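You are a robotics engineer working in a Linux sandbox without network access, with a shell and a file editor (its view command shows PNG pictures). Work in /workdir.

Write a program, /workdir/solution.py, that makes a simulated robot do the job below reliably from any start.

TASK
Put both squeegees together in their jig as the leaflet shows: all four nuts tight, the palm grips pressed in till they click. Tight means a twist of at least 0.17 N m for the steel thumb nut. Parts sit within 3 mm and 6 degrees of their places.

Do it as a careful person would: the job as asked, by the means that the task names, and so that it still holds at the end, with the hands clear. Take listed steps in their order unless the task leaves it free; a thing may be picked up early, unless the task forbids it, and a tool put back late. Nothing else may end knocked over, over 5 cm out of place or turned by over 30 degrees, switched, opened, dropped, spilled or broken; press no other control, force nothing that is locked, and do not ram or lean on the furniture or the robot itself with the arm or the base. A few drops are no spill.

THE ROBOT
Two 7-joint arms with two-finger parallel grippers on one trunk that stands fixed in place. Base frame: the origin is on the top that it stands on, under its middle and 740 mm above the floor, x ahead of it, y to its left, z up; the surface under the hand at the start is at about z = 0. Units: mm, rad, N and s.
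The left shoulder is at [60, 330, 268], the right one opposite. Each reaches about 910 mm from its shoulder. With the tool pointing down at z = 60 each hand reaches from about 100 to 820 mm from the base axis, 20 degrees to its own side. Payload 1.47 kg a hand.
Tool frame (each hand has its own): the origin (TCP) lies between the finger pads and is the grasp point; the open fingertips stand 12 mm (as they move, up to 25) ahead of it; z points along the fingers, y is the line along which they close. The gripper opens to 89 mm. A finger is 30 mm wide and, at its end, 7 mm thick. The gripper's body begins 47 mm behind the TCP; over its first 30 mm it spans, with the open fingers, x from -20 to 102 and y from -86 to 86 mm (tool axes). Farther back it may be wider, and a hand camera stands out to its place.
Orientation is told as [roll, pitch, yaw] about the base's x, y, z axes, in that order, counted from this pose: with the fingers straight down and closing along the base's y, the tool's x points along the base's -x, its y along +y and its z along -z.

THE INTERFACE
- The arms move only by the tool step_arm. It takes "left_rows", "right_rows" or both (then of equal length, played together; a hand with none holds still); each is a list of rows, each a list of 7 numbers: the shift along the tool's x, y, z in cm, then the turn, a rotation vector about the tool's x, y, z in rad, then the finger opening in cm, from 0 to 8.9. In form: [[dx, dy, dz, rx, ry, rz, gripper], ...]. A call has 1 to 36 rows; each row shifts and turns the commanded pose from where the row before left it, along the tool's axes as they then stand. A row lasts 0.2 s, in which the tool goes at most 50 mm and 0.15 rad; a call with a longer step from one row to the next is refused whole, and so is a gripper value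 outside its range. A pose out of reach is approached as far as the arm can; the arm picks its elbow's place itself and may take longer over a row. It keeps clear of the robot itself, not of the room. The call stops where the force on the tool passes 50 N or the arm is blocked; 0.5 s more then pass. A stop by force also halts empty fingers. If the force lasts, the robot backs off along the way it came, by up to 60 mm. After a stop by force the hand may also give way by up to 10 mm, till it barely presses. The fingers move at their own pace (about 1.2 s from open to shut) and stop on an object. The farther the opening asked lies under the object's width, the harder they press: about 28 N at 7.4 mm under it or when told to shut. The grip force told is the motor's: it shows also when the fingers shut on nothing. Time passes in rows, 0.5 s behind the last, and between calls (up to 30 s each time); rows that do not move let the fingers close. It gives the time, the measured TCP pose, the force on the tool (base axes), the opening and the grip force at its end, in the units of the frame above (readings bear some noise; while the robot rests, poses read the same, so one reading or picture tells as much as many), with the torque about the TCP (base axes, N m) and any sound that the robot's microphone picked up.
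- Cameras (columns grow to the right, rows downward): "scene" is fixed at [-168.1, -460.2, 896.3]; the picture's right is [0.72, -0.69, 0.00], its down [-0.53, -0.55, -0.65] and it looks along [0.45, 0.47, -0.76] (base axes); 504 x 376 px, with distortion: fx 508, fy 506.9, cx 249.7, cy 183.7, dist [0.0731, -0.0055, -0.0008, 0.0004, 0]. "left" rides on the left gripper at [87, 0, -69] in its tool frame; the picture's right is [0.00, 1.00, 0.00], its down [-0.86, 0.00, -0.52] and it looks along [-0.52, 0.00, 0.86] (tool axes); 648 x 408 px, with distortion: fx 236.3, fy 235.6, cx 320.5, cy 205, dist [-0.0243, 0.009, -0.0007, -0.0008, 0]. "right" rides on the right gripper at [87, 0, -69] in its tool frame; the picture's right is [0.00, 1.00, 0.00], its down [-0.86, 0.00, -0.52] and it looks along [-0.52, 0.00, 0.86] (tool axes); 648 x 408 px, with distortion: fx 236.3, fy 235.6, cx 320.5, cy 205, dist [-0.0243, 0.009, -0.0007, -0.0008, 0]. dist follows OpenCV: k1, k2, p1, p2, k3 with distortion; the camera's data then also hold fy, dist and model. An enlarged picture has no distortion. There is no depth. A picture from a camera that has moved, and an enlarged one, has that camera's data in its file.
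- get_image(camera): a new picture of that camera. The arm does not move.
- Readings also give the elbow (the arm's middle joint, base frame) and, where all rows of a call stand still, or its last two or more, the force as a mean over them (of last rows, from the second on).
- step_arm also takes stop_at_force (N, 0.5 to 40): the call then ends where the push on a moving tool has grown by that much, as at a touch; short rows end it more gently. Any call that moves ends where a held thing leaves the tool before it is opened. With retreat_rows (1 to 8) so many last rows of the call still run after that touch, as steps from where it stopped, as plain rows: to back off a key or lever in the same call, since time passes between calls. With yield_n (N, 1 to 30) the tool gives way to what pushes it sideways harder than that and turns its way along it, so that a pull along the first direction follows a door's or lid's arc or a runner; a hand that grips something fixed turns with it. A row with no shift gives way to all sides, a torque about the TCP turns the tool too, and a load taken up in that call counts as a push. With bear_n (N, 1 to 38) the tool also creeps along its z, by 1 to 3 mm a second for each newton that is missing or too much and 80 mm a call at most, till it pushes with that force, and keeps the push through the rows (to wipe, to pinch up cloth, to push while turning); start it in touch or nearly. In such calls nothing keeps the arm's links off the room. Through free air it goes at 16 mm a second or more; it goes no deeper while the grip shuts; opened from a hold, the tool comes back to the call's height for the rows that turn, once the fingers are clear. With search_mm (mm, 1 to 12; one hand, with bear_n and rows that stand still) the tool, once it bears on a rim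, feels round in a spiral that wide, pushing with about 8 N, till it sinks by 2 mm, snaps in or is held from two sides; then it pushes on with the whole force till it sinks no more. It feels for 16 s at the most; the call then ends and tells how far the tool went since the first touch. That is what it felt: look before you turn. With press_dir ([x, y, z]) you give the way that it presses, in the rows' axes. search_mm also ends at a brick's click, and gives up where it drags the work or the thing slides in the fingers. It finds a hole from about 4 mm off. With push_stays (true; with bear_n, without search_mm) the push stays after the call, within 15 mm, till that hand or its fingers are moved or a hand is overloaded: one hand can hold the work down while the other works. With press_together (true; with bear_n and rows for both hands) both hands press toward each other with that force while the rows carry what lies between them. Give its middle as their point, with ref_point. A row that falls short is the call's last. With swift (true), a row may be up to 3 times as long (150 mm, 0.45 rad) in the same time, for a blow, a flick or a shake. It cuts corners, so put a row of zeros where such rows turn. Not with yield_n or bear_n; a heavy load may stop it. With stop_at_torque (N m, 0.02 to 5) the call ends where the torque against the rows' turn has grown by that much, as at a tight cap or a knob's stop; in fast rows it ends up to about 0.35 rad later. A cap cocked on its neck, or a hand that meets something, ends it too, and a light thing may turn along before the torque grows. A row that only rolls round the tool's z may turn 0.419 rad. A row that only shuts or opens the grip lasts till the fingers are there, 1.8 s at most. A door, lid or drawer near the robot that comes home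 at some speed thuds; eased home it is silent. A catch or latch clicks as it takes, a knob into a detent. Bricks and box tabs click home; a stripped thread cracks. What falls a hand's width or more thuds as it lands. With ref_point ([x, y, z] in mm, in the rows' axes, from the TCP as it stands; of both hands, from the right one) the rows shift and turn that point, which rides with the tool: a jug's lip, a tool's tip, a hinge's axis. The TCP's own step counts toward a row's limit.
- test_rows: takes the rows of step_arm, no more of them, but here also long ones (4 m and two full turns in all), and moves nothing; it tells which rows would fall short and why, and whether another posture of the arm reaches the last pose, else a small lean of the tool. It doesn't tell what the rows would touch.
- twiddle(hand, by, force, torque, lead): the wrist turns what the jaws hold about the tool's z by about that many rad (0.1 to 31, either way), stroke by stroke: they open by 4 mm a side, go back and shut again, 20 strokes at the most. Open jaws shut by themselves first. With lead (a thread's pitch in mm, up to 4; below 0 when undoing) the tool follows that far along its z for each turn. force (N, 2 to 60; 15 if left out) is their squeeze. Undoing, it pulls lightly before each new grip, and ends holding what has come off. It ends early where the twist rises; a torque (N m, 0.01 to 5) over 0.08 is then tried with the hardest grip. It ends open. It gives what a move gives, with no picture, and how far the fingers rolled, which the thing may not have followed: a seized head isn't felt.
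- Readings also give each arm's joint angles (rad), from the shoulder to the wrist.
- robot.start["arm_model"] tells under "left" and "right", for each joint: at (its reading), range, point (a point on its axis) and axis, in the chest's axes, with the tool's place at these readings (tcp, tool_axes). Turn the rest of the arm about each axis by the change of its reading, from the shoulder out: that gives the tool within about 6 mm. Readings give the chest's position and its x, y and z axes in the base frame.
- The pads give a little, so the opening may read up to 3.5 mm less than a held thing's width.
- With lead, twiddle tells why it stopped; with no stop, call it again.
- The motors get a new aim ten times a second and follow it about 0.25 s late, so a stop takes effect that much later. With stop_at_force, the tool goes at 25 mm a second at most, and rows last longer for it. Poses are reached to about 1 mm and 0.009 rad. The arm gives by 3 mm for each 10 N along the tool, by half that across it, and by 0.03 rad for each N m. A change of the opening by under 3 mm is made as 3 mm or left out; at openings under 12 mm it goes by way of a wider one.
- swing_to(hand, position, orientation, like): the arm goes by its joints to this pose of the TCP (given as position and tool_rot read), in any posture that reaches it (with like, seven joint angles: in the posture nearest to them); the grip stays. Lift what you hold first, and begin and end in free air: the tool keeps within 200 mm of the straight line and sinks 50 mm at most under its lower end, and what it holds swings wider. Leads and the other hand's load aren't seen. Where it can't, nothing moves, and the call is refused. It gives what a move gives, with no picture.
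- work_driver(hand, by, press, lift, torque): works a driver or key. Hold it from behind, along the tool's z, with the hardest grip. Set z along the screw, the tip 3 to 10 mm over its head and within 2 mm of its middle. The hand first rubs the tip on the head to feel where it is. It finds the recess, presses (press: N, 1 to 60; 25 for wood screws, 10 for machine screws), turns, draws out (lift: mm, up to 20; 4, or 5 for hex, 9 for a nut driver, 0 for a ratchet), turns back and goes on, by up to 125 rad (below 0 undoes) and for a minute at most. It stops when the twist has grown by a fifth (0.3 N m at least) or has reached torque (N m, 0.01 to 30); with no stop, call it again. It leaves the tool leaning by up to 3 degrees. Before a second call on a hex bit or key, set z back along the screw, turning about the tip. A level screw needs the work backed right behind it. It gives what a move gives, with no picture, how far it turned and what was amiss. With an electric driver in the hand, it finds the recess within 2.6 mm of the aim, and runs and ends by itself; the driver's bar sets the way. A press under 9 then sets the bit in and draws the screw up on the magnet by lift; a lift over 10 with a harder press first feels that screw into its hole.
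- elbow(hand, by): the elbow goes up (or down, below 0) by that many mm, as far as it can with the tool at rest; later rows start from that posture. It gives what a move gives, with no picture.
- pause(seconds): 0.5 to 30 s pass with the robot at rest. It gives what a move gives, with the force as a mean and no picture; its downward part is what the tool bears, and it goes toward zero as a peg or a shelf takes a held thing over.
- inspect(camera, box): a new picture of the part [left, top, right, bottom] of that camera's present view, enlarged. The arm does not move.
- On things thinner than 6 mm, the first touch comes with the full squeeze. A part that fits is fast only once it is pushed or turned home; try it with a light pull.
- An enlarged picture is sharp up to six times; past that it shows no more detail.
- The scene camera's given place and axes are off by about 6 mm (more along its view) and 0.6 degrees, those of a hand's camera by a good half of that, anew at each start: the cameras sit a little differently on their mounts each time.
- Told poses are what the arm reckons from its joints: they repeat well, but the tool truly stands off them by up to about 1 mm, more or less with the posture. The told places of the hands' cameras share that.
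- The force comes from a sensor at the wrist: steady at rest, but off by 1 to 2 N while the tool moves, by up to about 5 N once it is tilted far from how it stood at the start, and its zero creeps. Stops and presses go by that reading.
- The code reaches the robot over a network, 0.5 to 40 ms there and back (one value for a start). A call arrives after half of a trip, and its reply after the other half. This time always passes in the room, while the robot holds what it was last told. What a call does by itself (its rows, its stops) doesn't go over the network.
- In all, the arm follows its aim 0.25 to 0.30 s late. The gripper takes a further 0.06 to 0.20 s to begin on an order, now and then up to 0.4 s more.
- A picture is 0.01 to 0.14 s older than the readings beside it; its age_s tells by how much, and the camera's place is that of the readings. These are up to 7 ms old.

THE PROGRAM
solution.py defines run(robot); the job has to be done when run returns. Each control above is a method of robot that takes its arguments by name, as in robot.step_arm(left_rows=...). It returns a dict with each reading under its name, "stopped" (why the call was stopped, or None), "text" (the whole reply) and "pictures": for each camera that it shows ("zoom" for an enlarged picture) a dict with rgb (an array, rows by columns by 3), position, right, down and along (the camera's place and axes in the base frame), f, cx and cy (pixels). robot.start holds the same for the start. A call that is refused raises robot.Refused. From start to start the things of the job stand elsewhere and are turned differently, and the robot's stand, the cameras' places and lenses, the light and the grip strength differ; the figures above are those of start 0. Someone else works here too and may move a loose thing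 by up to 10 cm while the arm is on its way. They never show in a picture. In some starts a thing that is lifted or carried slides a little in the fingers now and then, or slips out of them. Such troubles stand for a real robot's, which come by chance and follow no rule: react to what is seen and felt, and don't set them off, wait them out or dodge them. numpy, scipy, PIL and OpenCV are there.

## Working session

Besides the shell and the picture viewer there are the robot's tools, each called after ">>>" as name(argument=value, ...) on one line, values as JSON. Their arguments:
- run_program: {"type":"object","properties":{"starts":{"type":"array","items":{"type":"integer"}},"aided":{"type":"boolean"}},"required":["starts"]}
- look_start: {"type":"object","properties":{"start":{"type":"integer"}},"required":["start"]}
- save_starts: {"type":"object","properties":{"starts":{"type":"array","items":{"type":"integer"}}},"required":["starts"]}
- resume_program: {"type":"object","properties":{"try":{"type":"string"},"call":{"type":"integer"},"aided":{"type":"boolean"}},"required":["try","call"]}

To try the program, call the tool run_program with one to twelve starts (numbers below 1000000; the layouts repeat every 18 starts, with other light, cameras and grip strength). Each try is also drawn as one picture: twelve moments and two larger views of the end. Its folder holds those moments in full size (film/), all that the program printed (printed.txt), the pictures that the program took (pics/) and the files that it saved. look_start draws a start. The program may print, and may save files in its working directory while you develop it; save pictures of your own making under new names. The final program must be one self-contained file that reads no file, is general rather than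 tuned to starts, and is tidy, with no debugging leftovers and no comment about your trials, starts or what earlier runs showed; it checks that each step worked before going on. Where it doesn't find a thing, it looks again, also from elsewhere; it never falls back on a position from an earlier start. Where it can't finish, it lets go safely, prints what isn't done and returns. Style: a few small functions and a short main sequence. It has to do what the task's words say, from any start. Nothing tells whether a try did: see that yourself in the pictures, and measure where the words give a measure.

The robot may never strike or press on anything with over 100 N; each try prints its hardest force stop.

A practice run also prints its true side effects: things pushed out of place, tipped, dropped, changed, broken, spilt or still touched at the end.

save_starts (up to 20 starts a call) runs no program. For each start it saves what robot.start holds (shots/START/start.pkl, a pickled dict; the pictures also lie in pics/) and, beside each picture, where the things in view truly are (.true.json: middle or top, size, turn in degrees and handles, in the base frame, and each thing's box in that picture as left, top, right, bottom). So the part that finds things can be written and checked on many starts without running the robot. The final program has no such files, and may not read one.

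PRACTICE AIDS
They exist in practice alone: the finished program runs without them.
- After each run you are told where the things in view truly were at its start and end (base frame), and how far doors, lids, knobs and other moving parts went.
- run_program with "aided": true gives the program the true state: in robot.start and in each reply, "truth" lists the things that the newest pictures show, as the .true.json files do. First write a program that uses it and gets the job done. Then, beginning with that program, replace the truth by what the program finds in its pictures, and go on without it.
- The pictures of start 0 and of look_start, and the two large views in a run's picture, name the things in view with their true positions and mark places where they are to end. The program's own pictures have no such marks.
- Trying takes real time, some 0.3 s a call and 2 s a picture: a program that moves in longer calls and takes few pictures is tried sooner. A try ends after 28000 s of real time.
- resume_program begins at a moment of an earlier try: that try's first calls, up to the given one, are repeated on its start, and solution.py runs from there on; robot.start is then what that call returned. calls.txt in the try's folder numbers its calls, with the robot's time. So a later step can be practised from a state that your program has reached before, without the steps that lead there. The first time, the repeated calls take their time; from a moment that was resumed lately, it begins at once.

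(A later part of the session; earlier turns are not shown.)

```bash
cd /workdir && cat src/c_arm.py src/d_cell.py
```

```text
# ---------------------------------------------------------------- arms

WRIST = -247.0          # where the wrist bends, along the tool's z
TRAVEL_HEIGHT = 108.0   # of the TCP
FREE_HEIGHT = 72.0      # above which there are no parts


class Trouble(Exception):
    """A step did not work out."""


def tip_reach(opening):
    """How far the fingertips stand ahead of the TCP."""
    return np.sqrt(55.0 ** 2 - (opening / 2 - 9) ** 2) - 29.8


def hand_balls(opening):
    """Balls (x, y, z, radius) that stand for the fingers, the hand, its camera and the wrist."""
    tip, half = tip_reach(opening), opening / 2
    finger = [(x, half + y, tip - z, 0) for x in (-15, -5, 5, 15) for y in (1, 7) for z in (0, 10)]
    finger += [(0, half + 6, tip - 32, 14), (0, half + 32, -48, 22)]
    hand = [(0, 0, -95, 56), (55, 0, -95, 26), (90, 0, -85, 26), (0, 0, -170, 45), (0, 0, WRIST, 124)]
    return np.array([*finger, *np.multiply(finger, [1, -1, 1, 1]), *hand])


class Arm:
    """One arm. aim is its commanded pose, tool the measured one, load the thing that it holds,
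    in the tool's frame, and hold the way in which it took that."""

    def __init__(self, robot, side):
        self.robot, self.side = robot, side
        self.sign = 1 if side == "left" else -1
        self.shoulder = np.array(robot.start["arm_model"][side]["point"][0][:2])
        self.clicked = False
        self.read(robot.start)
        self.aim, self.opening, self.load, self.hold = self.tool, 89.0, None, None
        self.lens = robot.start["pictures"][side]
        self.mount = inv(self.tool) @ camera_frame(self.lens)
        self.rest = tool_pose([220, self.sign * 600, 330], np.pi)

    def read(self, reply):
        axes = Rotation.from_euler("xyz", reply[f"{self.side}_tool_rot"]).as_matrix() @ FINGERS_DOWN
        self.tool = pose(reply[f"{self.side}_position"], axes)
        self.width = reply[f"{self.side}_width"]
        self.joints, self.elbow = reply[f"{self.side}_joint angles"], reply[f"{self.side}_elbow"]
        sounds = reply.get("text", "").partition("heard")[2].partition("\n")[0]
        self.clicked |= "snap" in sounds or "click" in sounds
        return reply

    def rows(self, poses, step, turn):
        """The rows that lead from the present aim through the poses."""
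        poses = path([self.aim, *poses], step, turn)
        steps = [inv(here) @ goal for here, goal in zip(poses, poses[1:])]
        return [np.r_[step[:3, 3] / 10, turn_of(step), self.opening / 10].tolist() for step in steps]

    def still(self, count=1):
        return [[0.0] * 6 + [self.opening / 10]] * count

    def send(self, rows, **options):
        """Plays the rows, and tells why they were stopped, if they were."""
        stopped = self.read(self.robot.step_arm(**{f"{self.side}_rows": rows}, **options))["stopped"]
        if self.load and not self.holds():
            self.aim = self.tool
            raise Trouble(f"the {self.load.kind.name} slipped out of the fingers")
        return stopped

    def holds(self):
        return (4 if self.hold.rough else self.hold.width - 4) < self.width < self.hold.width + 4 + 4 * self.hold.rough

    def move(self, *poses):
        """Goes through the poses in free air. Once at rest, the reading corrects the known aim."""
        rows = self.rows(poses, 45, 0.14) + self.still(3)
        for first in range(0, len(rows), 36):
            stopped = self.send(rows[first:first + 36])
            if stopped:
                self.aim = self.tool
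                raise Trouble(f"the {self.side} arm was stopped: {stopped}")
        miss = pose_change(poses[-1], self.tool)
        far_off = np.linalg.norm(miss[:3]) > 2 or np.linalg.norm(miss[3:]) > 0.015
        self.aim = nudged(poses[-1], miss * (1 if far_off else np.repeat([0.7, 0.5], 3)))

    def home_in(self, goal):
        """Goes to goal as exactly as the joints allow."""
        for _ in range(4):
            self.move(goal)
            miss = pose_change(goal, self.tool)
            if np.linalg.norm(miss[:2]) < 0.4 and abs(miss[5]) < 0.006:
                return
        if np.linalg.norm(miss[:3]) > 2.5:
            raise Trouble(f"the {self.side} arm falls short of its goal")

    def lower_to(self, height, step=2.0):
        """Goes straight down to this height, or till it touches. Tells whether it touched."""
        goal = at_height(self.aim, height)
        rows = self.rows([goal], max(step, (self.aim[2, 3] - height) / 32), 1)
        touched = bool(self.send(rows + self.still(2), stop_at_force=5))
        if not touched and self.tool[2, 3] > height + 3:
            self.aim = self.tool
            raise Trouble(f"the {self.side} arm does not get down far enough")
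        self.aim = at_height(goal, self.tool[2, 3]) if touched else goal
        return touched

    def ease_elbow(self):
        """Swings a sharply bent elbow aside, so that the hand can go down close to the shoulder, and raises
        it again afterwards, since the first joint would run out of range with it."""
        bend, swivel = self.joints[3], abs(self.joints[2])
        cramped = bend > 3.05 and self.elbow[2] > 420 and self.tool[2, 3] < TRAVEL_HEIGHT + 4
        if cramped or 2.3 < bend < 2.95 and swivel > 0.7:
            try:
                self.read(self.robot.elbow(hand=self.side, by=-90 if cramped else 100))
            except self.robot.Refused as refusal:
                print(f"The {self.side} elbow stays where it is: {refusal}")

    def raised(self, tool):
        """This pose, lifted till the hand and its load pass over all parts."""
        lowest = carry(tool, self.load.corners(25 * self.hold.rough))[:, 2].min() if self.load else np.inf
        return shifted(tool, UP * max(0, TRAVEL_HEIGHT - tool[2, 3], FREE_HEIGHT - lowest))

    def rise(self):
        if self.raised(self.aim)[2, 3] > self.aim[2, 3] + 3:
            self.move(self.raised(self.aim))

    def press(self, force, rows, **options):
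        """Bears straight down through the rows."""
        self.send(rows, bear_n=force, press_dir=(-self.aim[2, :3]).tolist(), **options)
        self.aim = pose(self.tool[:3, 3], self.aim[:3, :3])

    def sweep(self, shift, bearing):
        """Goes sideways, bearing down or else till it meets resistance."""
        rows = self.rows([shifted(self.aim, shift)], 3.5, 1) + self.still(2)
        if bearing:
            return self.press(7, self.still(2) + rows)
        self.send(rows, stop_at_force=9)
        self.aim = self.tool
        self.move(shifted(self.aim, -2 * unit(shift)))

    def twist(self, by, torque):
        """Screws on what stands between the fingers. Returns the robot's report of why it stopped."""
        stopped = self.read(self.robot.twiddle(hand=self.side, by=by, lead=1.0, torque=torque))["stopped"]
        self.aim, self.opening = self.tool, self.width
        return stopped or ""

    def grip(self, opening):
        if min(opening, 89) != self.opening:
            self.opening = float(min(opening, 89))
            self.send(self.still())

    def let_go(self, thing):
        """Opens the fingers, and notes where the thing that they held is left."""
        thing.frame, thing.score, self.load = self.tool @ self.load.frame, LEFT_THERE, None
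        self.grip(self.hold.width + 7 + 10 * self.hold.rough)

    def yaw(self):
        return lean_and_yaw(self.aim[:3, :3] @ FINGERS_DOWN)[1]

    def bearing(self, point):
        x, y = point[:2] - self.shoulder
        return np.arctan2(y, x)

    def outward(self, tool):
        """The yaw at which the camera is on the far side of the hand, when it stands at this pose."""
        return self.bearing(carry(tool, [0, 0, -150])) + np.pi

    def wrist_turn(self, tool):
        """About the angle of the last joint at this pose."""
        return wrap(lean_and_yaw(tool[:3, :3] @ FINGERS_DOWN)[1] - self.outward(tool))

    def effort(self, tool):
        """How awkward this pose is for the arm: infinite where it is surely out of reach."""
        radius = np.linalg.norm(carry(tool, [0, 0, WRIST])[:2] - self.shoulder)
        strain = ((radius - 410) / 210) ** 4 + (max(0, 250 - radius) / 30) ** 2
        return strain + (self.wrist_turn(tool) / 2) ** 2 if 165 < radius < 725 else np.inf

    def around(self, bearing, radius, z):
        return np.r_[self.shoulder + radius * np.array([np.cos(bearing), np.sin(bearing)]), z]

    def easy_pose(self, bearing):
        """A pose at which all joints are far from their limits."""
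        return tool_pose(self.around(bearing, 340, TRAVEL_HEIGHT), bearing + np.pi)

    def routes(self, start, goal):
        """Ways from start to goal that skirt the arm's own base and keep the wrist in its range:
        straight ones, round ones, and some that stay near the robot."""
        joint, turn = self.sign * self.joints[6], self.wrist_turn(goal)
        turns = [turn] + [turn - np.sign(turn) * 2 * np.pi] * int(abs(turn) > 2.4)
        ends = start[:3, 3], goal[:3, 3]
        bearings, radii = [self.bearing(at) for at in ends], [np.linalg.norm(at[:2] - self.shoulder) for at in ends]
        leans = [spin(-UP * bearing) @ lean_and_yaw(frame[:3, :3] @ FINGERS_DOWN)[0]
                 for frame, bearing in zip((start, goal), bearings)]
        for style, turn in itertools.product(("straight", "round", "near"), turns):
            yaws = self.outward(start) + joint + wrap(self.wrist_turn(start) - joint), self.outward(goal) + turn
            count = int(max(np.linalg.norm(ends[1] - ends[0]) / 130, np.ptp(yaws) / 0.8, np.ptp(bearings) / 0.5)) + 1
            poses = []
            for share in np.arange(1, count) / count:
                mix = lambda a, b: a + (b - a) * share
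                x, y, z = np.minimum(mix(*ends), [340 if style == "near" else np.inf, np.inf, np.inf])
                bearing = self.bearing(np.array([x, y]))
                radius = max(np.linalg.norm([x, y] - self.shoulder), min(260, mix(*radii) + 60))
                if style == "round":
                    bearing, radius = mix(*bearings), mix(*radii)
                axes = spin(spin(UP * bearing) @ mix(*leans)) @ spin(UP * mix(*yaws)) @ FINGERS_DOWN
                poses.append(pose(self.around(bearing, radius, z), axes))
            yield [start, *poses, goal]

    def reaches(self, poses):
        try:
            reply = self.robot.test_rows(**{f"{self.side}_rows": self.rows(poses, 1000, 1.5)})
        except self.robot.Refused:
            return False
        return "fall short" not in reply["text"]

    def balls(self):
        """Balls that stand for the hand and what it holds, in the tool's frame."""
        if not self.load:
            return hand_balls(self.width)
        return np.vstack([hand_balls(self.width), np.c_[self.load.corners(), np.zeros(8)]])

    def stance(self, point, distance, turn, pitch):
        """The pose from which the camera sees the point at this distance, clear of the fingers."""
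        tool = tool_pose([0, 0, 0], self.bearing(point) + np.pi + turn, pitch)
        sight = self.mount[:3, 3] + distance * np.array([-np.sin(0.3), 0, np.cos(0.3)])
        return shifted(tool, point - carry(tool, sight))

    def view(self, points=None):
        """An enlarged picture from the hand's camera that takes in these points."""
        whole = np.array(self.lens["rgb"].shape[1::-1])
        middle, share = whole * [0.5, 0.33], 0.33
        if points is not None:
            local = carry(inv(self.tool @ self.mount), points)
            pixels = local[:, :2] / np.maximum(local[:, 2:], 1) * self.lens["f"] + [self.lens["cx"], self.lens["cy"]]
            low, high = np.clip([pixels.min(0), pixels.max(0)], 0, whole)
            middle, share = (low + high) / 2, max(((high - low) / whole).max() / 2, 1 / 12)
        middle = np.clip(middle, share * whole, (1 - share) * whole)
        box = np.rint([*(middle - share * whole), *(middle + share * whole)]).astype(int).tolist()
        picture = self.robot.inspect(camera=self.side, box=box)["pictures"]["zoom"]
        view = View(picture, self.tool @ self.mount, [(finger_shape(self.width), self.tool)])
        if self.load:
            self.watch_load(view)
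            view.screens.append((self.load.kind.shape, self.tool @ self.load.frame))
        return view

    def watch_load(self, view):
        """Finds in the view how the load sits between the fingers, in which it may have slid."""
        shape, frame, axes = self.load.kind.shape, self.tool @ self.load.frame, self.tool[:3, :3]
        kept = fit(shape, frame, [view], 2, (2, 1.0, 0.5, 0.001, 0.004, 0.004), axes=axes)
        slid = fit(shape, frame, [view], 8, (6, 1.0, 4, 0.001, 0.15, 0.004), axes=axes)
        frame, self.load.score = slid if slid[1] > kept[1] + 0.05 else kept
        self.load.frame = inv(self.tool) @ frame


# ---------------------------------------------------------------- the two arms and what they know of the table

def gap(balls, tool, things):
    """The least distance between the balls of a hand at this pose and the things."""
    middles = carry(tool, balls[:, :3])
    return min([(thing.kind.shape.distance(carry(inv(thing.frame), middles)) - balls[:, 3]).min()
                for thing in things], default=np.inf)


class Cell:
    def __init__(self, robot):
        self.arms = [Arm(robot, "left"), Arm(robot, "right")]
        self.busy = None       # the arm that is not at rest
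        self.guesses = []      # where loose things seem to lie
        self.leaflet = []
        self.assembly = []     # the jig, then the parts that are in their places
        self.clearings = []    # where the rubbers lay: free room once they are taken
        self.bad_grasps = []   # poses of the tool that did not work out
        self.slid = []         # where things lay when they were slid, and how that was done
        self.surveys = 0

    def solids(self):
        return [thing.solid() for thing in self.assembly]

    def heard_click(self):
        """Whether there has been a click since this was last asked."""
        heard = any(arm.clicked for arm in self.arms)
        for arm in self.arms:
            arm.clicked = False
        return heard

    def use(self, arm):
        """Sends the other arm out of the way."""
        if self.busy and self.busy is not arm:
            self.go(self.busy, self.busy.rest)
        self.busy = arm

    def way(self, arm, goal, then=()):
        """A clear way to goal, from which the poses in 'then' are in reach as well, or None."""
        self.use(arm)
        least = min(0, gap(arm.balls(), arm.aim, self.leaflet) - 1)
        for way in arm.routes(arm.raised(arm.aim), arm.raised(goal)):
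            poses = [*way, goal, *then]
            if all(gap(arm.balls(), tool, self.leaflet) > least for tool in path(poses, 30, 0.2)) and arm.reaches(poses):
                return [*way, goal]
        return None

    def visit(self, arm, goal, then=()):
        """Goes to goal if there is a way. Tells whether there was."""
        way = arm.effort(goal) < np.inf and self.way(arm, goal, then)
        if way:
            arm.move(*way)
            arm.ease_elbow()
        return bool(way)

    def go(self, arm, goal):
        """Goes to goal, if need be by way of easier poses."""
        detours = [at_height(arm.aim, 220), arm.easy_pose(arm.bearing(arm.aim[:3, 3]) / 2),
                   arm.easy_pose(arm.bearing(goal[:3, 3]))]
        if not (self.visit(arm, goal) or any(self.visit(arm, via) and self.visit(arm, goal) for via in detours)):
            raise Trouble(f"the {arm.side} arm finds no clear way")

    def get_ready(self):
        """Looks over the table, and measures how the hands' cameras sit on their mounts."""
        for arm in self.arms:
            arm.move(at_height(arm.aim, 340))
        for arm in self.arms:
            self.go(arm, arm.rest)
        waiting = self.arms
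        while waiting:
            if self.surveys > 4:
                raise Trouble("the jig, the leaflet or the rubbers are not to be seen")
            self.survey()
            waiting = [arm for arm in waiting if not (self.leaflet and self.calibrate(arm))]
        self.survey()
        self.clearings = [guess.frame for guess in self.rubbers()]

    def survey(self):
        """Looks over the table, each time from other places, for where things seem to lie around the jig."""
        x, y = ((250, 0), (250, 0), (330, 70), (290, -70))[self.surveys % 4]
        self.surveys += 1
        views = [arm.view() for arm, side, pitch in itertools.product(self.arms, (570, 130), (0, 0.55))
                 if self.visit(arm, tool_pose([x, arm.sign * (side + y), 330], np.pi, pitch))]
        found = search(views, KINDS, np.array([300, 0]), 900)
        for jig in (self.assembly + [thing for thing in found if thing.kind is JIG])[:1]:
            middle = jig.middle()
            self.guesses = [thing for thing in found
                            if -40 < thing.middle()[0] < 680 and abs(thing.middle()[1] - middle[1]) < 600
                            and all(np.linalg.norm(thing.middle()[:2] - arm.shoulder) > 70 for arm in self.arms)]
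            self.leaflet = [Thing(LEAFLET, thing.frame @ LEAFLET_FACE)
                            for thing in search(views, [LEAFLET], middle + [250, 0, 0], 450, 0)
                            if thing.middle()[0] > middle[0] + 120 and abs(thing.middle()[1] - middle[1]) < 150
                            ][:1] or self.leaflet
        for thing in self.assembly:
            self.explain(thing)

    def explain(self, thing):
        """Forgets the guesses that were this thing, or a part of it."""
        self.guesses = [guess for guess in self.guesses if guess.kind.colour != thing.kind.colour
                        or not (thing.covers(guess) or guess.covers(thing))]

    def likeliest(self, kind):
        return sorted((guess for guess in self.guesses if guess.kind is kind), key=lambda guess: -guess.score)

    def rubbers(self):
        return [guess for kind in RUBBERS.values() for guess in self.likeliest(kind)[:1]]

    def calibrate(self, arm):
        """Looks at a rubber from all round. Tells whether that gave the place of the arm's camera."""
        for guess in sorted(self.rubbers(), key=lambda thing: arm.effort(arm.stance(thing.middle(), 200, 0, 0))):
            stances = [arm.stance(guess.middle(), *how) for how in (
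                (200, -2.3, 0), (230, -1.5, 0.45), (200, -0.4, -0.3), (260, 0.4, 0), (220, 1.5, 0.45), (220, 2.3, -0.3))]
            views = [arm.view(guess.corners(25)) for tool in stances if self.visit(arm, tool)]
            for rough in search_near(guess, views, 25)[:1] if len(views) > 3 else []:
                box = Shape().box(*rough.kind.shape.boxes[0])
                error, frame, score = calibrate(box, rough.frame, views, 30)
                if abs(frame[2, 3] - ON_STICKS) < 3.5:
                    rest, _, score = calibrate(box, at_height(frame, ON_STICKS), views, 0.001)
                    error = error @ rest
                if score > 0.37:
                    arm.mount = arm.mount @ error
                    return True
        return False

    def look(self, thing, doubt):
        """Two views, from either side, of a thing and of doubt (mm) around it."""
        aside = spin(UP * heading(thing.frame)) @ [30, 40, 0]
        distance = max(190, 1.15 * np.hypot(*thing.kind.size[:2]), 2.5 * doubt)
        stances = [(arm, arm.stance(thing.middle(), distance, turn, pitch), -4 * pitch + 0.5 * (arm is not self.busy))
                   for arm in self.arms for turn in (0, -0.8, 0.8, -1.6, 1.6) for pitch in (0, -0.3, -0.55)]
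        for arm, tool, _ in sorted(stances, key=lambda stance: stance[0].effort(stance[1]) + stance[2]):
            sides = [arm.raised(shifted(tool, k * (50 * tool[:3, 1] if thing.kind in (NUT, JIG) else aside))) for k in (-1, 1)]
            if self.visit(arm, sides[0], sides[1:]):
                first = arm.view(thing.corners(doubt + 5))
                arm.move(sides[1])
                return [first, arm.view(thing.corners(doubt + 5))]
        return []

    def examine(self, guess, others, fallen):
        views = self.look(guess, 22)
        return recognise(guess, views, 22, others, fallen) if views else None

    def locate(self, guess, others, fallen):
        """The thing that was guessed at, where it seemed to lie or some way from there, or None."""
        thing = self.examine(guess, others, fallen)
        views = self.look(guess, 130) if thing is None and guess.score > 0.7 else []
        near = [rough for rough in search_near(guess, views, 130)
                if not any(part.covers(rough) for part in self.assembly[1:] if part.kind.colour == rough.kind.colour)][:2]
        if views and fallen and guess.score >= HANDLED:
            best = max(recognise_by_edges(guess, views, 108, others, fallen), key=lambda rough: rough.score)
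            near.insert(0, Thing(best.kind, best.frame, HANDLED))
        return thing or next(filter(None, (self.examine(rough, others, fallen) for rough in near)), None)

    def find(self, kind, places=()):
        """A loose thing of this kind, seen from close by. If none shows on the table, the places are tried too."""
        for attempt in range(5):
            try:
                if attempt:
                    self.survey()
                    self.guesses += [Thing(kind, frame, LEFT_THERE) for frame in places if attempt == 2]
                for guess in [guess for guess in self.likeliest(kind)[:5] if guess.score > 0.6 - 0.1 * attempt]:
                    fallen = kind is not JIG and (guess.score >= HANDLED or attempt > 2)
                    thing = self.locate(guess, self.solids(), fallen)
                    guess.score = min(guess.score, 0.71)
                    if thing:
                        self.guesses.remove(guess)
                        self.explain(thing)
                        return thing
            except Trouble as trouble:
                print(f"{trouble}: looking again")
        raise Trouble(f"no {kind.name} is to be seen")

    def follow_jig(self):
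        """Looks for the jig again and, if it was moved, moves what is known of its parts along."""
        jig = self.assembly[0]
        found = self.locate(Thing(JIG, jig.frame, LEFT_THERE), self.solids()[1:], False)
        if found and np.abs(found.corners() - jig.corners())[:, :2].max() > 7:
            change = flat([*found.frame[:2, 3], jig.frame[2, 3]], lean_and_yaw(found.frame)[1]) @ inv(jig.frame)
            for thing in self.assembly:
                thing.frame = change @ thing.frame
```

```bash
cd /workdir && cat src/e_plan.py src/f_main.py
```

```text
# ---------------------------------------------------------------- choosing the arm and the grasp

# tool is in the thing's frame, rest is the thing's pose when set aside. A rough hold lets it turn in the fingers.
Hold = namedtuple("Hold", "cost tool width rest rough", defaults=(np.eye(4), False))
Place = namedtuple("Place", "cost frame tool seat")
Move = namedtuple("Move", "arm hold opening pick puts")
Slide = namedtuple("Slide", "cost arm tool shift on_top")
# Of the things that can be turned over between the pads: the turn that brings y to the line of the fingers,
# their width along it, their corners across it (half breadth, height), and the heights at which the pads may bear.
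Profile = namedtuple("Profile", "frame width corners bulk")
PROFILES = {NUT: Profile(np.eye(4), 23, ((8.4, 0), (11.5, 6), (11.5, NUT_HEIGHT)), (6, NUT_HEIGHT)),
            PALM_GRIP: Profile(flat([0, 0, 0], -np.pi / 2), 80, ((13, 0), (13, 16)), (2, 14))}
FINGER_ROOM = 14.0


def pads_at(point, width, yaw, pitch, along=None):
    """The tool's pose with the pads over the point, and their lowest corner at its height.
    along is the place across the pads that meets the thing."""
    tool, tip = tool_pose([0, 0, 0], yaw, pitch), tip_reach(width)
    along = np.clip(-25 * pitch, -9, 9) if along is None else along
    offset = carry(tool, [along, 0, tip - 4])
    offset[2] = carry(tool, [-15 * np.sign(pitch), 0, tip])[2]
    return shifted(tool, point - offset)


def at_rest(profile, slant):
    """The pose in which the profile touches the ground at this slant, with its bulk over the origin."""
    lowest = min(z * np.cos(slant) - half * np.sin(slant) for half, z in profile.corners)
    return pose([-np.mean(profile.bulk) * np.sin(slant), 0, -lowest], spin([0, slant, 0]))


def turning_hold(profile, slant, turn, yaw, pitch):
    """The best place on the pads for a thing that is taken at this slant, and set down with so much less of it."""
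    tip, rest, found = tip_reach(profile.width), at_rest(profile, slant - turn), []
    for along in range(-12, 13, 3):
        tool = inv(at_rest(profile, slant)) @ pads_at([0, 0, 2.5], profile.width, yaw, pitch, along)
        bulk = carry(inv(tool), np.outer(np.linspace(*profile.bulk, 13), UP))
        on_pads = np.clip(np.minimum(15 - np.abs(bulk[:, 0]), tip - bulk[:, 2]) / 3, 0, 1).mean()
        drop = max(0, -carry(rest @ tool, [[-15, 0, tip], [15, 0, tip]])[:, 2].min())
        found.append(Hold(12 * (1 - on_pads) + drop, profile.frame @ tool, profile.width, rest @ inv(profile.frame)))
    return min(found, key=lambda hold: hold.cost)


def small_holds(thing):
    """The ways to take a small thing aside. One that isn't upright is to be turned towards that."""
    profile, slant = PROFILES[thing.kind], slant_of(thing.frame)
    if slant < 0.6:
        return [Hold(-5 * pitch, profile.frame @ pads_at([0, 0, 8 + 6 * pitch], profile.width, 0, pitch), profile.width)
                for pitch in (0, -0.3, -0.5, -0.7)]
    found = []
    for low, yaw, turn in itertools.product((0, -0.17, -0.35, -0.52, -0.7), (0, np.pi), (min(slant - 0.36, 1.2), 0)):
        hold = turning_hold(profile, slant, turn, yaw, low if yaw else low + turn)
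        found.append(hold._replace(cost=hold.cost + 5 * low ** 2 + 5 * (low + turn) ** 2 + 30 * (turn == 0)))
    return found


def plate_holds(thing):
    """The ways to take a plate aside that leans or is hemmed in: by both its edges, or by the faces of the upper one."""
    (length, width, height), found = thing.kind.size, []
    outline = np.mgrid[0:0:1j, -width / 2:width / 2:49j, 0:height:2j].reshape(3, -1).T
    for roll in (0, 0.3, 0.55, 1.0, 1.3, np.pi / 2):
        for axes in spin([roll, 0, 0]), spin([-roll, 0, 0]):
            _, across, up = (outline @ axes).T
            pinch = roll > 0.8
            tips = up.max() - 0.4 * width if pinch else up.min() + 0.33 * height * np.cos(roll)
            low, high = across[up > tips].min(), across[up > tips].max()
            rest = pose(UP * 24 * np.sin(roll), spin(turn_of(axes) * (0.6 * pinch / max(roll, 0.1) - 1)))
            for x, yaw in itertools.product((0, -0.25 * length, 0.25 * length, 18 - length / 2, length / 2 - 18), (0, np.pi)):
                tool = pose(axes=axes) @ pads_at([x, (low + high) / 2, tips], high - low, yaw, 0)
                lean = slant_of(thing.frame @ tool @ pose(axes=FINGERS_DOWN))
                cost = abs(x) / 25 + 2 * pinch + 4 * abs(np.sin(2 * roll)) + 6 * lean ** 2
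                found += [Hold(cost, tool, high - low, rest, True)] * int(lean < 0.75)
    return found


def other_holds(thing):
    return small_holds(thing) if thing.kind.small else plate_holds(thing) if thing.kind in PLATES else []


def exact_holds(thing):
    """The ways to take a thing so that it can go straight into its seat."""
    y, height, width = thing.kind.hold
    places = [(0, 0, 0)] if thing.kind is NUT else itertools.product((0, -22, 22), (0, np.pi), (0, -0.35, 0.35))
    return [Hold(abs(x) / 20 + 10 * abs(pitch), pads_at([x, y, height], width, yaw, pitch), width)
            for x, yaw, pitch in places if slant_of(thing.frame) < 0.6]


def equals(kind, frame):
    """The poses that differ from this one only by a turn that the thing doesn't show."""
    count = 12 if kind is NUT and abs(frame[2, 2]) > 0.85 else 2 if kind.reversible else 1
    return [frame @ flat([0, 0, 0], 2 * np.pi * k / count) for k in range(count)]


def shelves(cell, kind, rest):
    """The places at which a thing can be set aside in this pose, for a change of grasp."""
    spots = [frame @ pose([x, 0, 0]) for frame in cell.clearings for x in ((-85, 85) if kind.small else (0,))]
    free = [spot for spot in spots
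            if all(np.linalg.norm(guess.middle() - spot[:3, 3]) > 55 for guess in cell.guesses if guess.score > 0.7)]
    return [(spot @ flat([0, 0, 0], turn) @ rest, 0, None)
            for spot in free for turn in np.radians(range(0, 360, 30 if kind.small else 180))]


def likeness(tool, other):
    """2 for nearly the same pose, 1 where it differs only by a turn about the fingers' length, else 0."""
    alike = np.linalg.norm(tool[:3, 3] - other[:3, 3]) < 12 and tool[:3, 2] @ other[:3, 2] > 0.99
    return alike * (1 + (tool[:3, 0] @ other[:3, 0] > 0.99))


def has_room(cell, balls, tool):
    over_table = carry(tool, balls[:, :3])[:, 2] - 1.1 * balls[:, 3]
    return over_table.min() > -1.5 and gap(balls, tool, cell.leaflet + cell.assembly) > 0.5


def ranked(cell, arm, hold, opening, places):
    """The places (a pose, a height above it, and a seat) at which the hand has room with this hold, the best first."""
    balls, found = hand_balls(opening), []
    for frame, height, seat in places:
        tool = shifted(frame @ hold.tool, UP * height)
        cost = arm.effort(tool)
        if cost < np.inf and all(has_room(cell, balls, shifted(tool, UP * lift)) for lift in (0, 8, 16)):
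            near = [guess for guess in cell.guesses if guess.score > 0.6
                    and np.linalg.norm(guess.middle() - tool[:3, 3]) < 250]
            cost += 0.5 * max(0, 10 - gap(balls, tool, near)) + 0.7 * max(0, 5 - gap(balls, tool, cell.assembly))
            cost += 0.2 * max(0, 15 - gap(balls, tool, cell.leaflet))
            cost += 4 * sum(likeness(tool, bad) for bad in cell.bad_grasps)
            found.append(Place(cost, frame, tool, seat))
    return sorted(found, key=lambda place: place.cost)


def best_move(cell, thing, choices, limit):
    """The easiest move of the thing that an arm can make, or None. choices gives for each hold
    the places to which it may go; limit is the most that the pick may cost."""
    options, sources = [], [(frame, 0, None) for frame in equals(thing.kind, thing.frame)]
    for arm, (hold, places), room in itertools.product(cell.arms, choices, (FINGER_ROOM, 7)):
        opening = min(89, hold.width + room)
        picks = [pick for pick in ranked(cell, arm, hold, opening, sources) if pick.cost < limit]
        puts = ranked(cell, arm, hold, min(89, hold.width + FINGER_ROOM), places) if picks else []
        for pick in picks[:3] if puts else []:
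            cost = hold.cost + pick.cost + puts[0].cost + 0.3 * (arm is not cell.busy) + 3 * (room < FINGER_ROOM)
            options.append((cost, Move(arm, hold, opening, pick, puts)))
    for _, move in sorted(options, key=lambda option: option[0]):
        if cell.way(move.arm, move.pick.tool) and any(cell.way(move.arm, put.tool) for put in move.puts[:6]):
            return move
    return None


def plan(cell, thing, seats):
    """A move that takes the thing to one of the seats, or else to a place where it lies handier, or None."""
    kind = thing.kind
    places = [(frame, seat.entry, seat) for seat in seats for frame in equals(kind, seat.frame())]
    direct = [(hold, places) for hold in exact_holds(thing)]
    aside = [(hold, shelves(cell, kind, hold.rest)) for hold in other_holds(thing)]
    moves = (best_move(cell, thing, choices, limit) for limit in (7, 14) for choices in (direct, aside))
    return next(filter(None, moves), None)


def free_shifts(cell, thing):
    """The shifts in which nothing known blocks the thing, each with how well it brings that into the open."""
    kind, half, jig = thing.kind, thing.kind.size / 2, cell.assembly[0]
    skin = carry(thing.frame, UP * half[2] + (kind.shape.edges[::2, :3] - UP * half[2]) * (1 - 1.5 / half)) + UP
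    holds = (exact_holds(thing) + other_holds(thing))[::1 + (kind is not NUT)]
    fingers = [(hand_balls(hold.width + FINGER_ROOM), frame @ hold.tool)
               for frame in equals(kind, thing.frame)[:6] for hold in sorted(holds, key=lambda hold: hold.cost)[:12]]
    inside = lambda shift: sum((part.kind.shape.distance(carry(inv(part.frame), skin + shift)) == 0).sum()
                               for part in cell.leaflet + cell.assembly)
    touching = inside(0)
    for angle in heading(thing.frame) + np.radians(range(0, 360, 30)):
        shifts = np.outer(range(4, 101, 4), spin(UP * angle)[:, 0])
        for shift in list(itertools.takewhile(lambda shift: inside(shift) < touching + 3, shifts))[6::6]:
            room = max([min(8, gap(balls, shifted(tool, shift), cell.assembly)) for balls, tool in fingers], default=0)
            yield shift, room + 0.03 * shift @ unit(thing.middle() - jig.middle()) - 0.04 * np.linalg.norm(shift)


def slides(cell, thing):
    """The ways to slide a thing with shut fingers, from behind it or with their tips on its top, the best first."""
    reach = lambda way: np.min(thing.kind.size / 2 / (np.abs(way @ thing.frame[:3, :3]) + 1e-6))
    middle, balls, found = thing.middle(), hand_balls(0), []
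    for (shift, merit), turn in itertools.product(free_shifts(cell, thing), np.arange(4) * np.pi / 2):
        way, yaw = unit(shift), heading(thing.frame) + turn
        behind = middle - way * (reach(way) + np.abs(way @ spin(UP * yaw)) @ [15, 7, 0] + 4)
        for tips, on_top in (behind - UP * 1.5, False), (behind + UP * 2, False), (middle + UP * reach(UP), True):
            tool = tool_pose(tips + UP * tip_reach(0), yaw)
            worn = sum(np.linalg.norm(at - middle) < 10 and old.on_top == on_top and unit(old.shift) @ way > 0.7
                       for at, old in cell.slid)
            if all(has_room(cell, balls, shifted(tool, shift * k / 4)) for k in range(5)):
                found += [Slide(arm.effort(tool) + 8 * worn + 5 * on_top * slant_of(thing.frame) - merit,
                                arm, tool, shift, on_top) for arm in cell.arms if arm.effort(tool) < np.inf]
    return sorted(found, key=lambda slide: slide.cost)


# ---------------------------------------------------------------- moving parts

TIGHT = 0.26    # N m, with a margin over what is asked
TRIES = 12      # for each part


class Seat:
    """Where a part belongs, in the frame of the thing that takes it. It first meets that thing at entry
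    (mm above its place), and is surely caught by it below caught. finish makes it fast."""

    def __init__(self, kind, base, at, entry, caught, finish=None):
        self.kind, self.base, self.at = kind, base, at
        self.entry, self.caught, self.finish = entry, caught, finish
        self.part, self.done = None, False
        self.jammed = False     # whether its part is to be taken out again, not pressed once more

    def frame(self):
        return self.base.frame @ pose(self.at)

    def has(self, thing, height, slant):
        """Whether the thing lies in this seat, no higher than height above its place and no more aslant."""
        off = min((pose_change(self.frame(), frame) for frame in equals(self.kind, thing.frame)),
                  key=lambda change: abs(change[5]))
        askew = self.kind is not NUT and abs(off[5]) > 0.07
        return np.linalg.norm(off[:2]) < 2.7 and -3 < off[2] < height and slant_of(thing.frame) < slant and not askew


def approach(cell, thing, move):
    """Brings the open fingers over the thing and takes a last look at where it lies. Returns the grasp."""
    arm, kind = move.arm, thing.kind
    cell.go(arm, shifted(move.pick.tool, UP * 45))
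    arm.grip(move.opening)
    view = arm.view(thing.corners(12))
    frame, score = fit(kind.shape, move.pick.frame, [view], 4, lying_play(0.3, 0.002), cell.solids())
    if score < 0.5:
        raise Trouble(f"the {kind.name} is no longer where it was")
    thing.frame = pose(frame[:3, 3], move.pick.frame[:3, :3]) if kind is NUT and abs(frame[2, 2]) > 0.85 else frame
    return thing.frame @ move.hold.tool


def pick(cell, arm, thing, hold, grasp):
    """Takes hold of the thing and lifts it."""
    kind = thing.kind
    cell.bad_grasps.append(grasp)
    arm.home_in(shifted(grasp, UP * 40))
    if arm.lower_to(grasp[2, 3], step=3):
        if arm.tool[2, 3] > grasp[2, 3] + min(5.5, kind.size[2] / 3):
            raise Trouble(f"something is in the way of the fingers at the {kind.name}")
        arm.move(shifted(arm.aim, UP * 1.2))
    arm.hold = hold
    arm.grip(0)
    if not arm.holds():
        arm.grip(max(arm.width, hold.width) + 7)
        raise Trouble(f"the fingers missed the {kind.name}")
    cell.bad_grasps.pop()
    arm.load = Thing(kind, inv(arm.tool) @ thing.frame)
    arm.rise()


def set_down(cell, arm, thing, frame):
    """Puts the load down gently at this pose."""
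    put = frame @ inv(arm.load.frame)
    cell.go(arm, shifted(put, UP * 25))
    arm.lower_to(put[2, 3] - 20)
    arm.let_go(thing)
    arm.rise()


def sight_seat(cell, arm, seat, turn):
    """Looks past the load at its seat, from beside it, and corrects where both are thought to be."""
    base, views = seat.base, []
    over = arm.raised(seat.frame() @ turn @ inv(arm.load.frame))
    for side in (-55, 55, -25, 25, 0):
        if len(views) < 2 and cell.visit(arm, arm.raised(over @ pose([-25, side, 0]))):
            views.append(arm.view(np.vstack([base.corners(5), carry(arm.tool, arm.load.corners(8))])))
    others = [thing.solid() for thing in cell.assembly if thing is not base]
    frame, score = fit(base.kind.shape, base.frame, views, 4, lying_play(0.5, 0.001), others) if views else (None, 0)
    if score < base.kind.clear - 0.05:
        raise Trouble(f"the {base.kind.name} is not where it was")
    base.frame = frame


def insert(cell, arm, thing, seat, goal):
    """Lowers the load into its seat till that has caught it, and lets go. What does not go into
    a shallow seat is at last left on its rim, where it lies level for a new grasp."""
    turn, load = inv(seat.frame()) @ goal, arm.load
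    for twist, enough in ((0, seat.caught), (0.008, seat.caught), (-0.008, seat.caught + 5 * (seat.entry < 6))):
        put = lambda: seat.frame() @ turn @ flat([0, 0, 0], twist) @ inv(load.frame)
        sight_seat(cell, arm, seat, turn)
        cell.go(arm, shifted(put(), UP * (seat.entry + 20)))
        arm.view(carry(arm.tool, load.corners(8)))
        arm.home_in(shifted(put(), UP * (seat.entry + 8)))
        arm.lower_to(put()[2, 3] - 3)
        if arm.tool[2, 3] > put()[2, 3] + seat.caught - 1:
            arm.press(10, arm.still(5), search_mm=4)
        if arm.tool[2, 3] < put()[2, 3] + enough:
            arm.move(shifted(arm.aim, UP * 0.5))
            return arm.let_go(thing)
        arm.rise()
    raise Trouble(f"the {seat.kind.name} does not go into its place")


def push(cell, arm, seat, point, force):
    """Bears on a point of the part's top with shut fingers. Returns how high the part then is over its place."""
    arm.rise()
    arm.grip(0)
    tool = tool_pose(carry(seat.frame(), [*point, seat.kind.size[2] + tip_reach(0)]), arm.yaw())
    cell.go(arm, shifted(tool, UP * (seat.entry + 12)))
    if arm.lower_to(tool[2, 3] - 3):
        arm.press(force, arm.still(10))
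    height = arm.tool[2, 3] - tool[2, 3]
    arm.rise()
    return height


def push_down(cell, arm, seat):
    """Pushes a rubber or a strip down its studs."""
    return any(abs(push(cell, arm, seat, (x, STUD_Y - seat.at[1]), 10)) < 2.5 for x in (0, -18, 18))


def press_till_click(cell, arm, seat):
    """Presses a palm grip in, till it is down and has clicked."""
    return any(abs(push(cell, arm, seat, (x, 0), 38)) < 5 and cell.heard_click() for x in (0, -12, 12))


def tighten(cell, arm, seat):
    """Screws the nut down, with the hand upright over the stud, till the twist has twice risen to TIGHT."""
    arm.home_in(pads_at(seat.part.frame[:3, 3] + UP * NUT.hold[1], NUT.hold[2], arm.yaw(), 0))
    stops = 0
    for _ in range(9):
        stopped = arm.twist(3 if stops else 31, TIGHT)
        stops = stops + 1 if "rose to the torque" in stopped else 0
        if stops == 2 or "hold nothing" in stopped:
            break
    return stops == 2


def seen_in_place(cell, seat):
    """Whether the pictures show the seat's part in its place. If so, its pose is taken from them."""
    kind, place = seat.kind, seat.frame()
    views = cell.look(Thing(kind, place), 12)
    frame, score = fit(kind.shape, place, views, 4, lying_play(3, 0.03), cell.solids()) if views else (place, 0)
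    seen = Thing(kind, levelled(kind, frame), score)
    if score < 0.5 or not seat.has(seen, 2.7, 0.04):
        return False
    seat.part = seen
    return True


def hover(cell, thing):
    """Brings open fingers over a part that lies in its seat already."""
    tools = [tool_pose(thing.middle() + UP * 55, heading(thing.frame) + turn) for turn in (0, np.pi)]
    for arm, tool in sorted(itertools.product(cell.arms, tools), key=lambda way: way[0].effort(way[1])):
        if cell.visit(arm, tool):
            return arm.grip(thing.kind.hold[2] + FINGER_ROOM)
    raise Trouble(f"no arm reaches the {thing.kind.name}")


def slide_free(cell, thing):
    """Slides a thing that the fingers don't get round into the open."""
    for slide in slides(cell, thing)[:40]:
        _, arm, tool, shift, on_top = slide
        if cell.visit(arm, shifted(tool, UP * 30), [tool, shifted(tool, shift)]):
            cell.slid.append((thing.middle(), slide))
            arm.grip(0)
            if arm.lower_to(tool[2, 3] - 10 * on_top) == on_top:
                arm.sweep(shift + 4 * unit(shift), on_top)
                thing.frame = shifted(thing.frame, (arm.tool - tool)[:3, 3] * [0.7, 0.7, 0])
            thing.score = LEFT_THERE
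            return arm.rise()
    raise Trouble(f"no arm can take the {thing.kind.name} to its place")


def fetch(cell, thing, seats):
    """Moves the thing into one of the seats, or to where it can be grasped better. Returns the seat, if any."""
    move = plan(cell, thing, seats)
    if move is None:
        return slide_free(cell, thing)
    arm, grasp = move.arm, approach(cell, thing, move)
    pick(cell, arm, thing, move.hold, grasp)
    put = next((put for put in move.puts if cell.way(arm, put.tool)), None)
    if put is None:
        cell.bad_grasps.append(grasp)
        raise Trouble(f"the {arm.side} arm finds no way with the {thing.kind.name}")
    if put.seat:
        insert(cell, arm, thing, put.seat, put.frame)
    else:
        set_down(cell, arm, thing, put.frame)
    return put.seat


def bring(cell, thing, seats):
    """Takes the thing a step further: into a seat, where it is made fast, or to a handier place."""
    seat = next((seat for seat in seats if seat.has(thing, seat.caught + 0.5, 0.2) and not seat.jammed), None)
    if seat:
        hover(cell, thing)
    else:
        seat = fetch(cell, thing, seats)
    if seat:
        arm, seat.part = cell.busy, thing
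        seat.jammed = not (seat.kind.small or seat.jammed)
        fast = seat.finish is None or seat.finish(cell, arm, seat)
        arm.rise()
        seat.done = fast and (seat.kind is PALM_GRIP or seen_in_place(cell, seat))
        if not seat.done:
            raise Trouble(f"the {seat.kind.name} is not fast in its place")
        cell.assembly.append(seat.part)


def tried(step, *arguments):
    """Takes the step, and tells whether it worked out."""
    try:
        step(*arguments)
    except Trouble as trouble:
        print(f"Trouble: {trouble}")
        return False
    return True


def recover(cell, thing):
    """After a mishap: puts the thing back if it is still held, or else notes where it left the hand."""
    arm, kind = cell.busy, thing.kind
    held = arm.load and arm.holds()
    if held and tried(arm.rise):
        tried(set_down, cell, arm, thing, thing.frame)
    if arm.load:
        if arm.holds():
            tried(arm.lower_to, 0, 3)
        arm.let_go(thing)
        frames = [flat([*thing.frame[:2, 3], z], heading(thing.frame)) for z in range(8, 60, 3)]
        thing.frame = min(frames, key=lambda frame: sunk(Thing(kind, frame), cell.solids()))
    arm.rise()
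    if held:
        cell.follow_jig()


def fill(cell, *seats):
    """Puts a part into each of these seats, which are all of one kind."""
    kind, tries, places = seats[0].kind, 0, []
    while seats:
        if tries == TRIES:
            raise Trouble(f"the {kind.name} could not be fitted")
        thing = cell.find(kind, places + [seat.frame() for seat in seats])
        if not tried(bring, cell, thing, seats):
            tried(recover, cell, thing)
        if any(seat.done for seat in seats):
            seats, tries, places = [seat for seat in seats if not seat.done], 0, []
            continue
        tries, places = tries + 1, [thing.frame]
        if tries % 4 == 0 and thing.score != LEFT_THERE:
            cell.guesses = []
        else:
            cell.guesses.append(Thing(kind, thing.frame, max(thing.score, HANDLED)))


# ---------------------------------------------------------------- the job

def assemble(cell):
    cell.get_ready()
    jig = cell.find(JIG)
    cell.assembly.append(jig)
    pockets = {size: Seat(HOLDERS[size], jig, (0, POCKET_Y[size], JIG_TOP), 5, 3.5) for size in ("long", "short")}
    for pocket in pockets.values():
        fill(cell, pocket)
    holders = {size: pocket.part for size, pocket in pockets.items()}
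    for size, holder in holders.items():
        fill(cell, Seat(RUBBERS[size], holder, (0, STUD_Y - 9, LIP), 27, 22, push_down))
    for size, holder in holders.items():
        fill(cell, Seat(STRIPS[size], holder, (0, STUD_Y, LIP + 9), 18, 13, push_down))
    fill(cell, *[Seat(NUT, holder, (x, STUD_Y, LIP + 17), 10, 8.7, tighten)
                 for size, holder in holders.items() for x in stud_xs(LENGTHS[size])])
    cell.heard_click()
    fill(cell, *[Seat(PALM_GRIP, holder, (0, SOCKET_Y, BLOCK), 4, 3.3, press_till_click) for holder in holders.values()])


def not_done(cell):
    """The parts that are not in their places yet."""
    wanted = [*HOLDERS.values(), *RUBBERS.values(), *STRIPS.values(), *[NUT] * 4, *[PALM_GRIP] * 2]
    for part in cell.assembly[1:]:
        wanted.remove(part.kind)
    return ", ".join(kind.name for kind in wanted)


def run(robot):
    cell = Cell(robot)
    try:
        assemble(cell)
        print("Both squeegees are put together.")
    except Trouble as trouble:
        print(f"Stopped, since {trouble}. Not fitted: {not_done(cell)}.")
    tried(cell.use, None)
```

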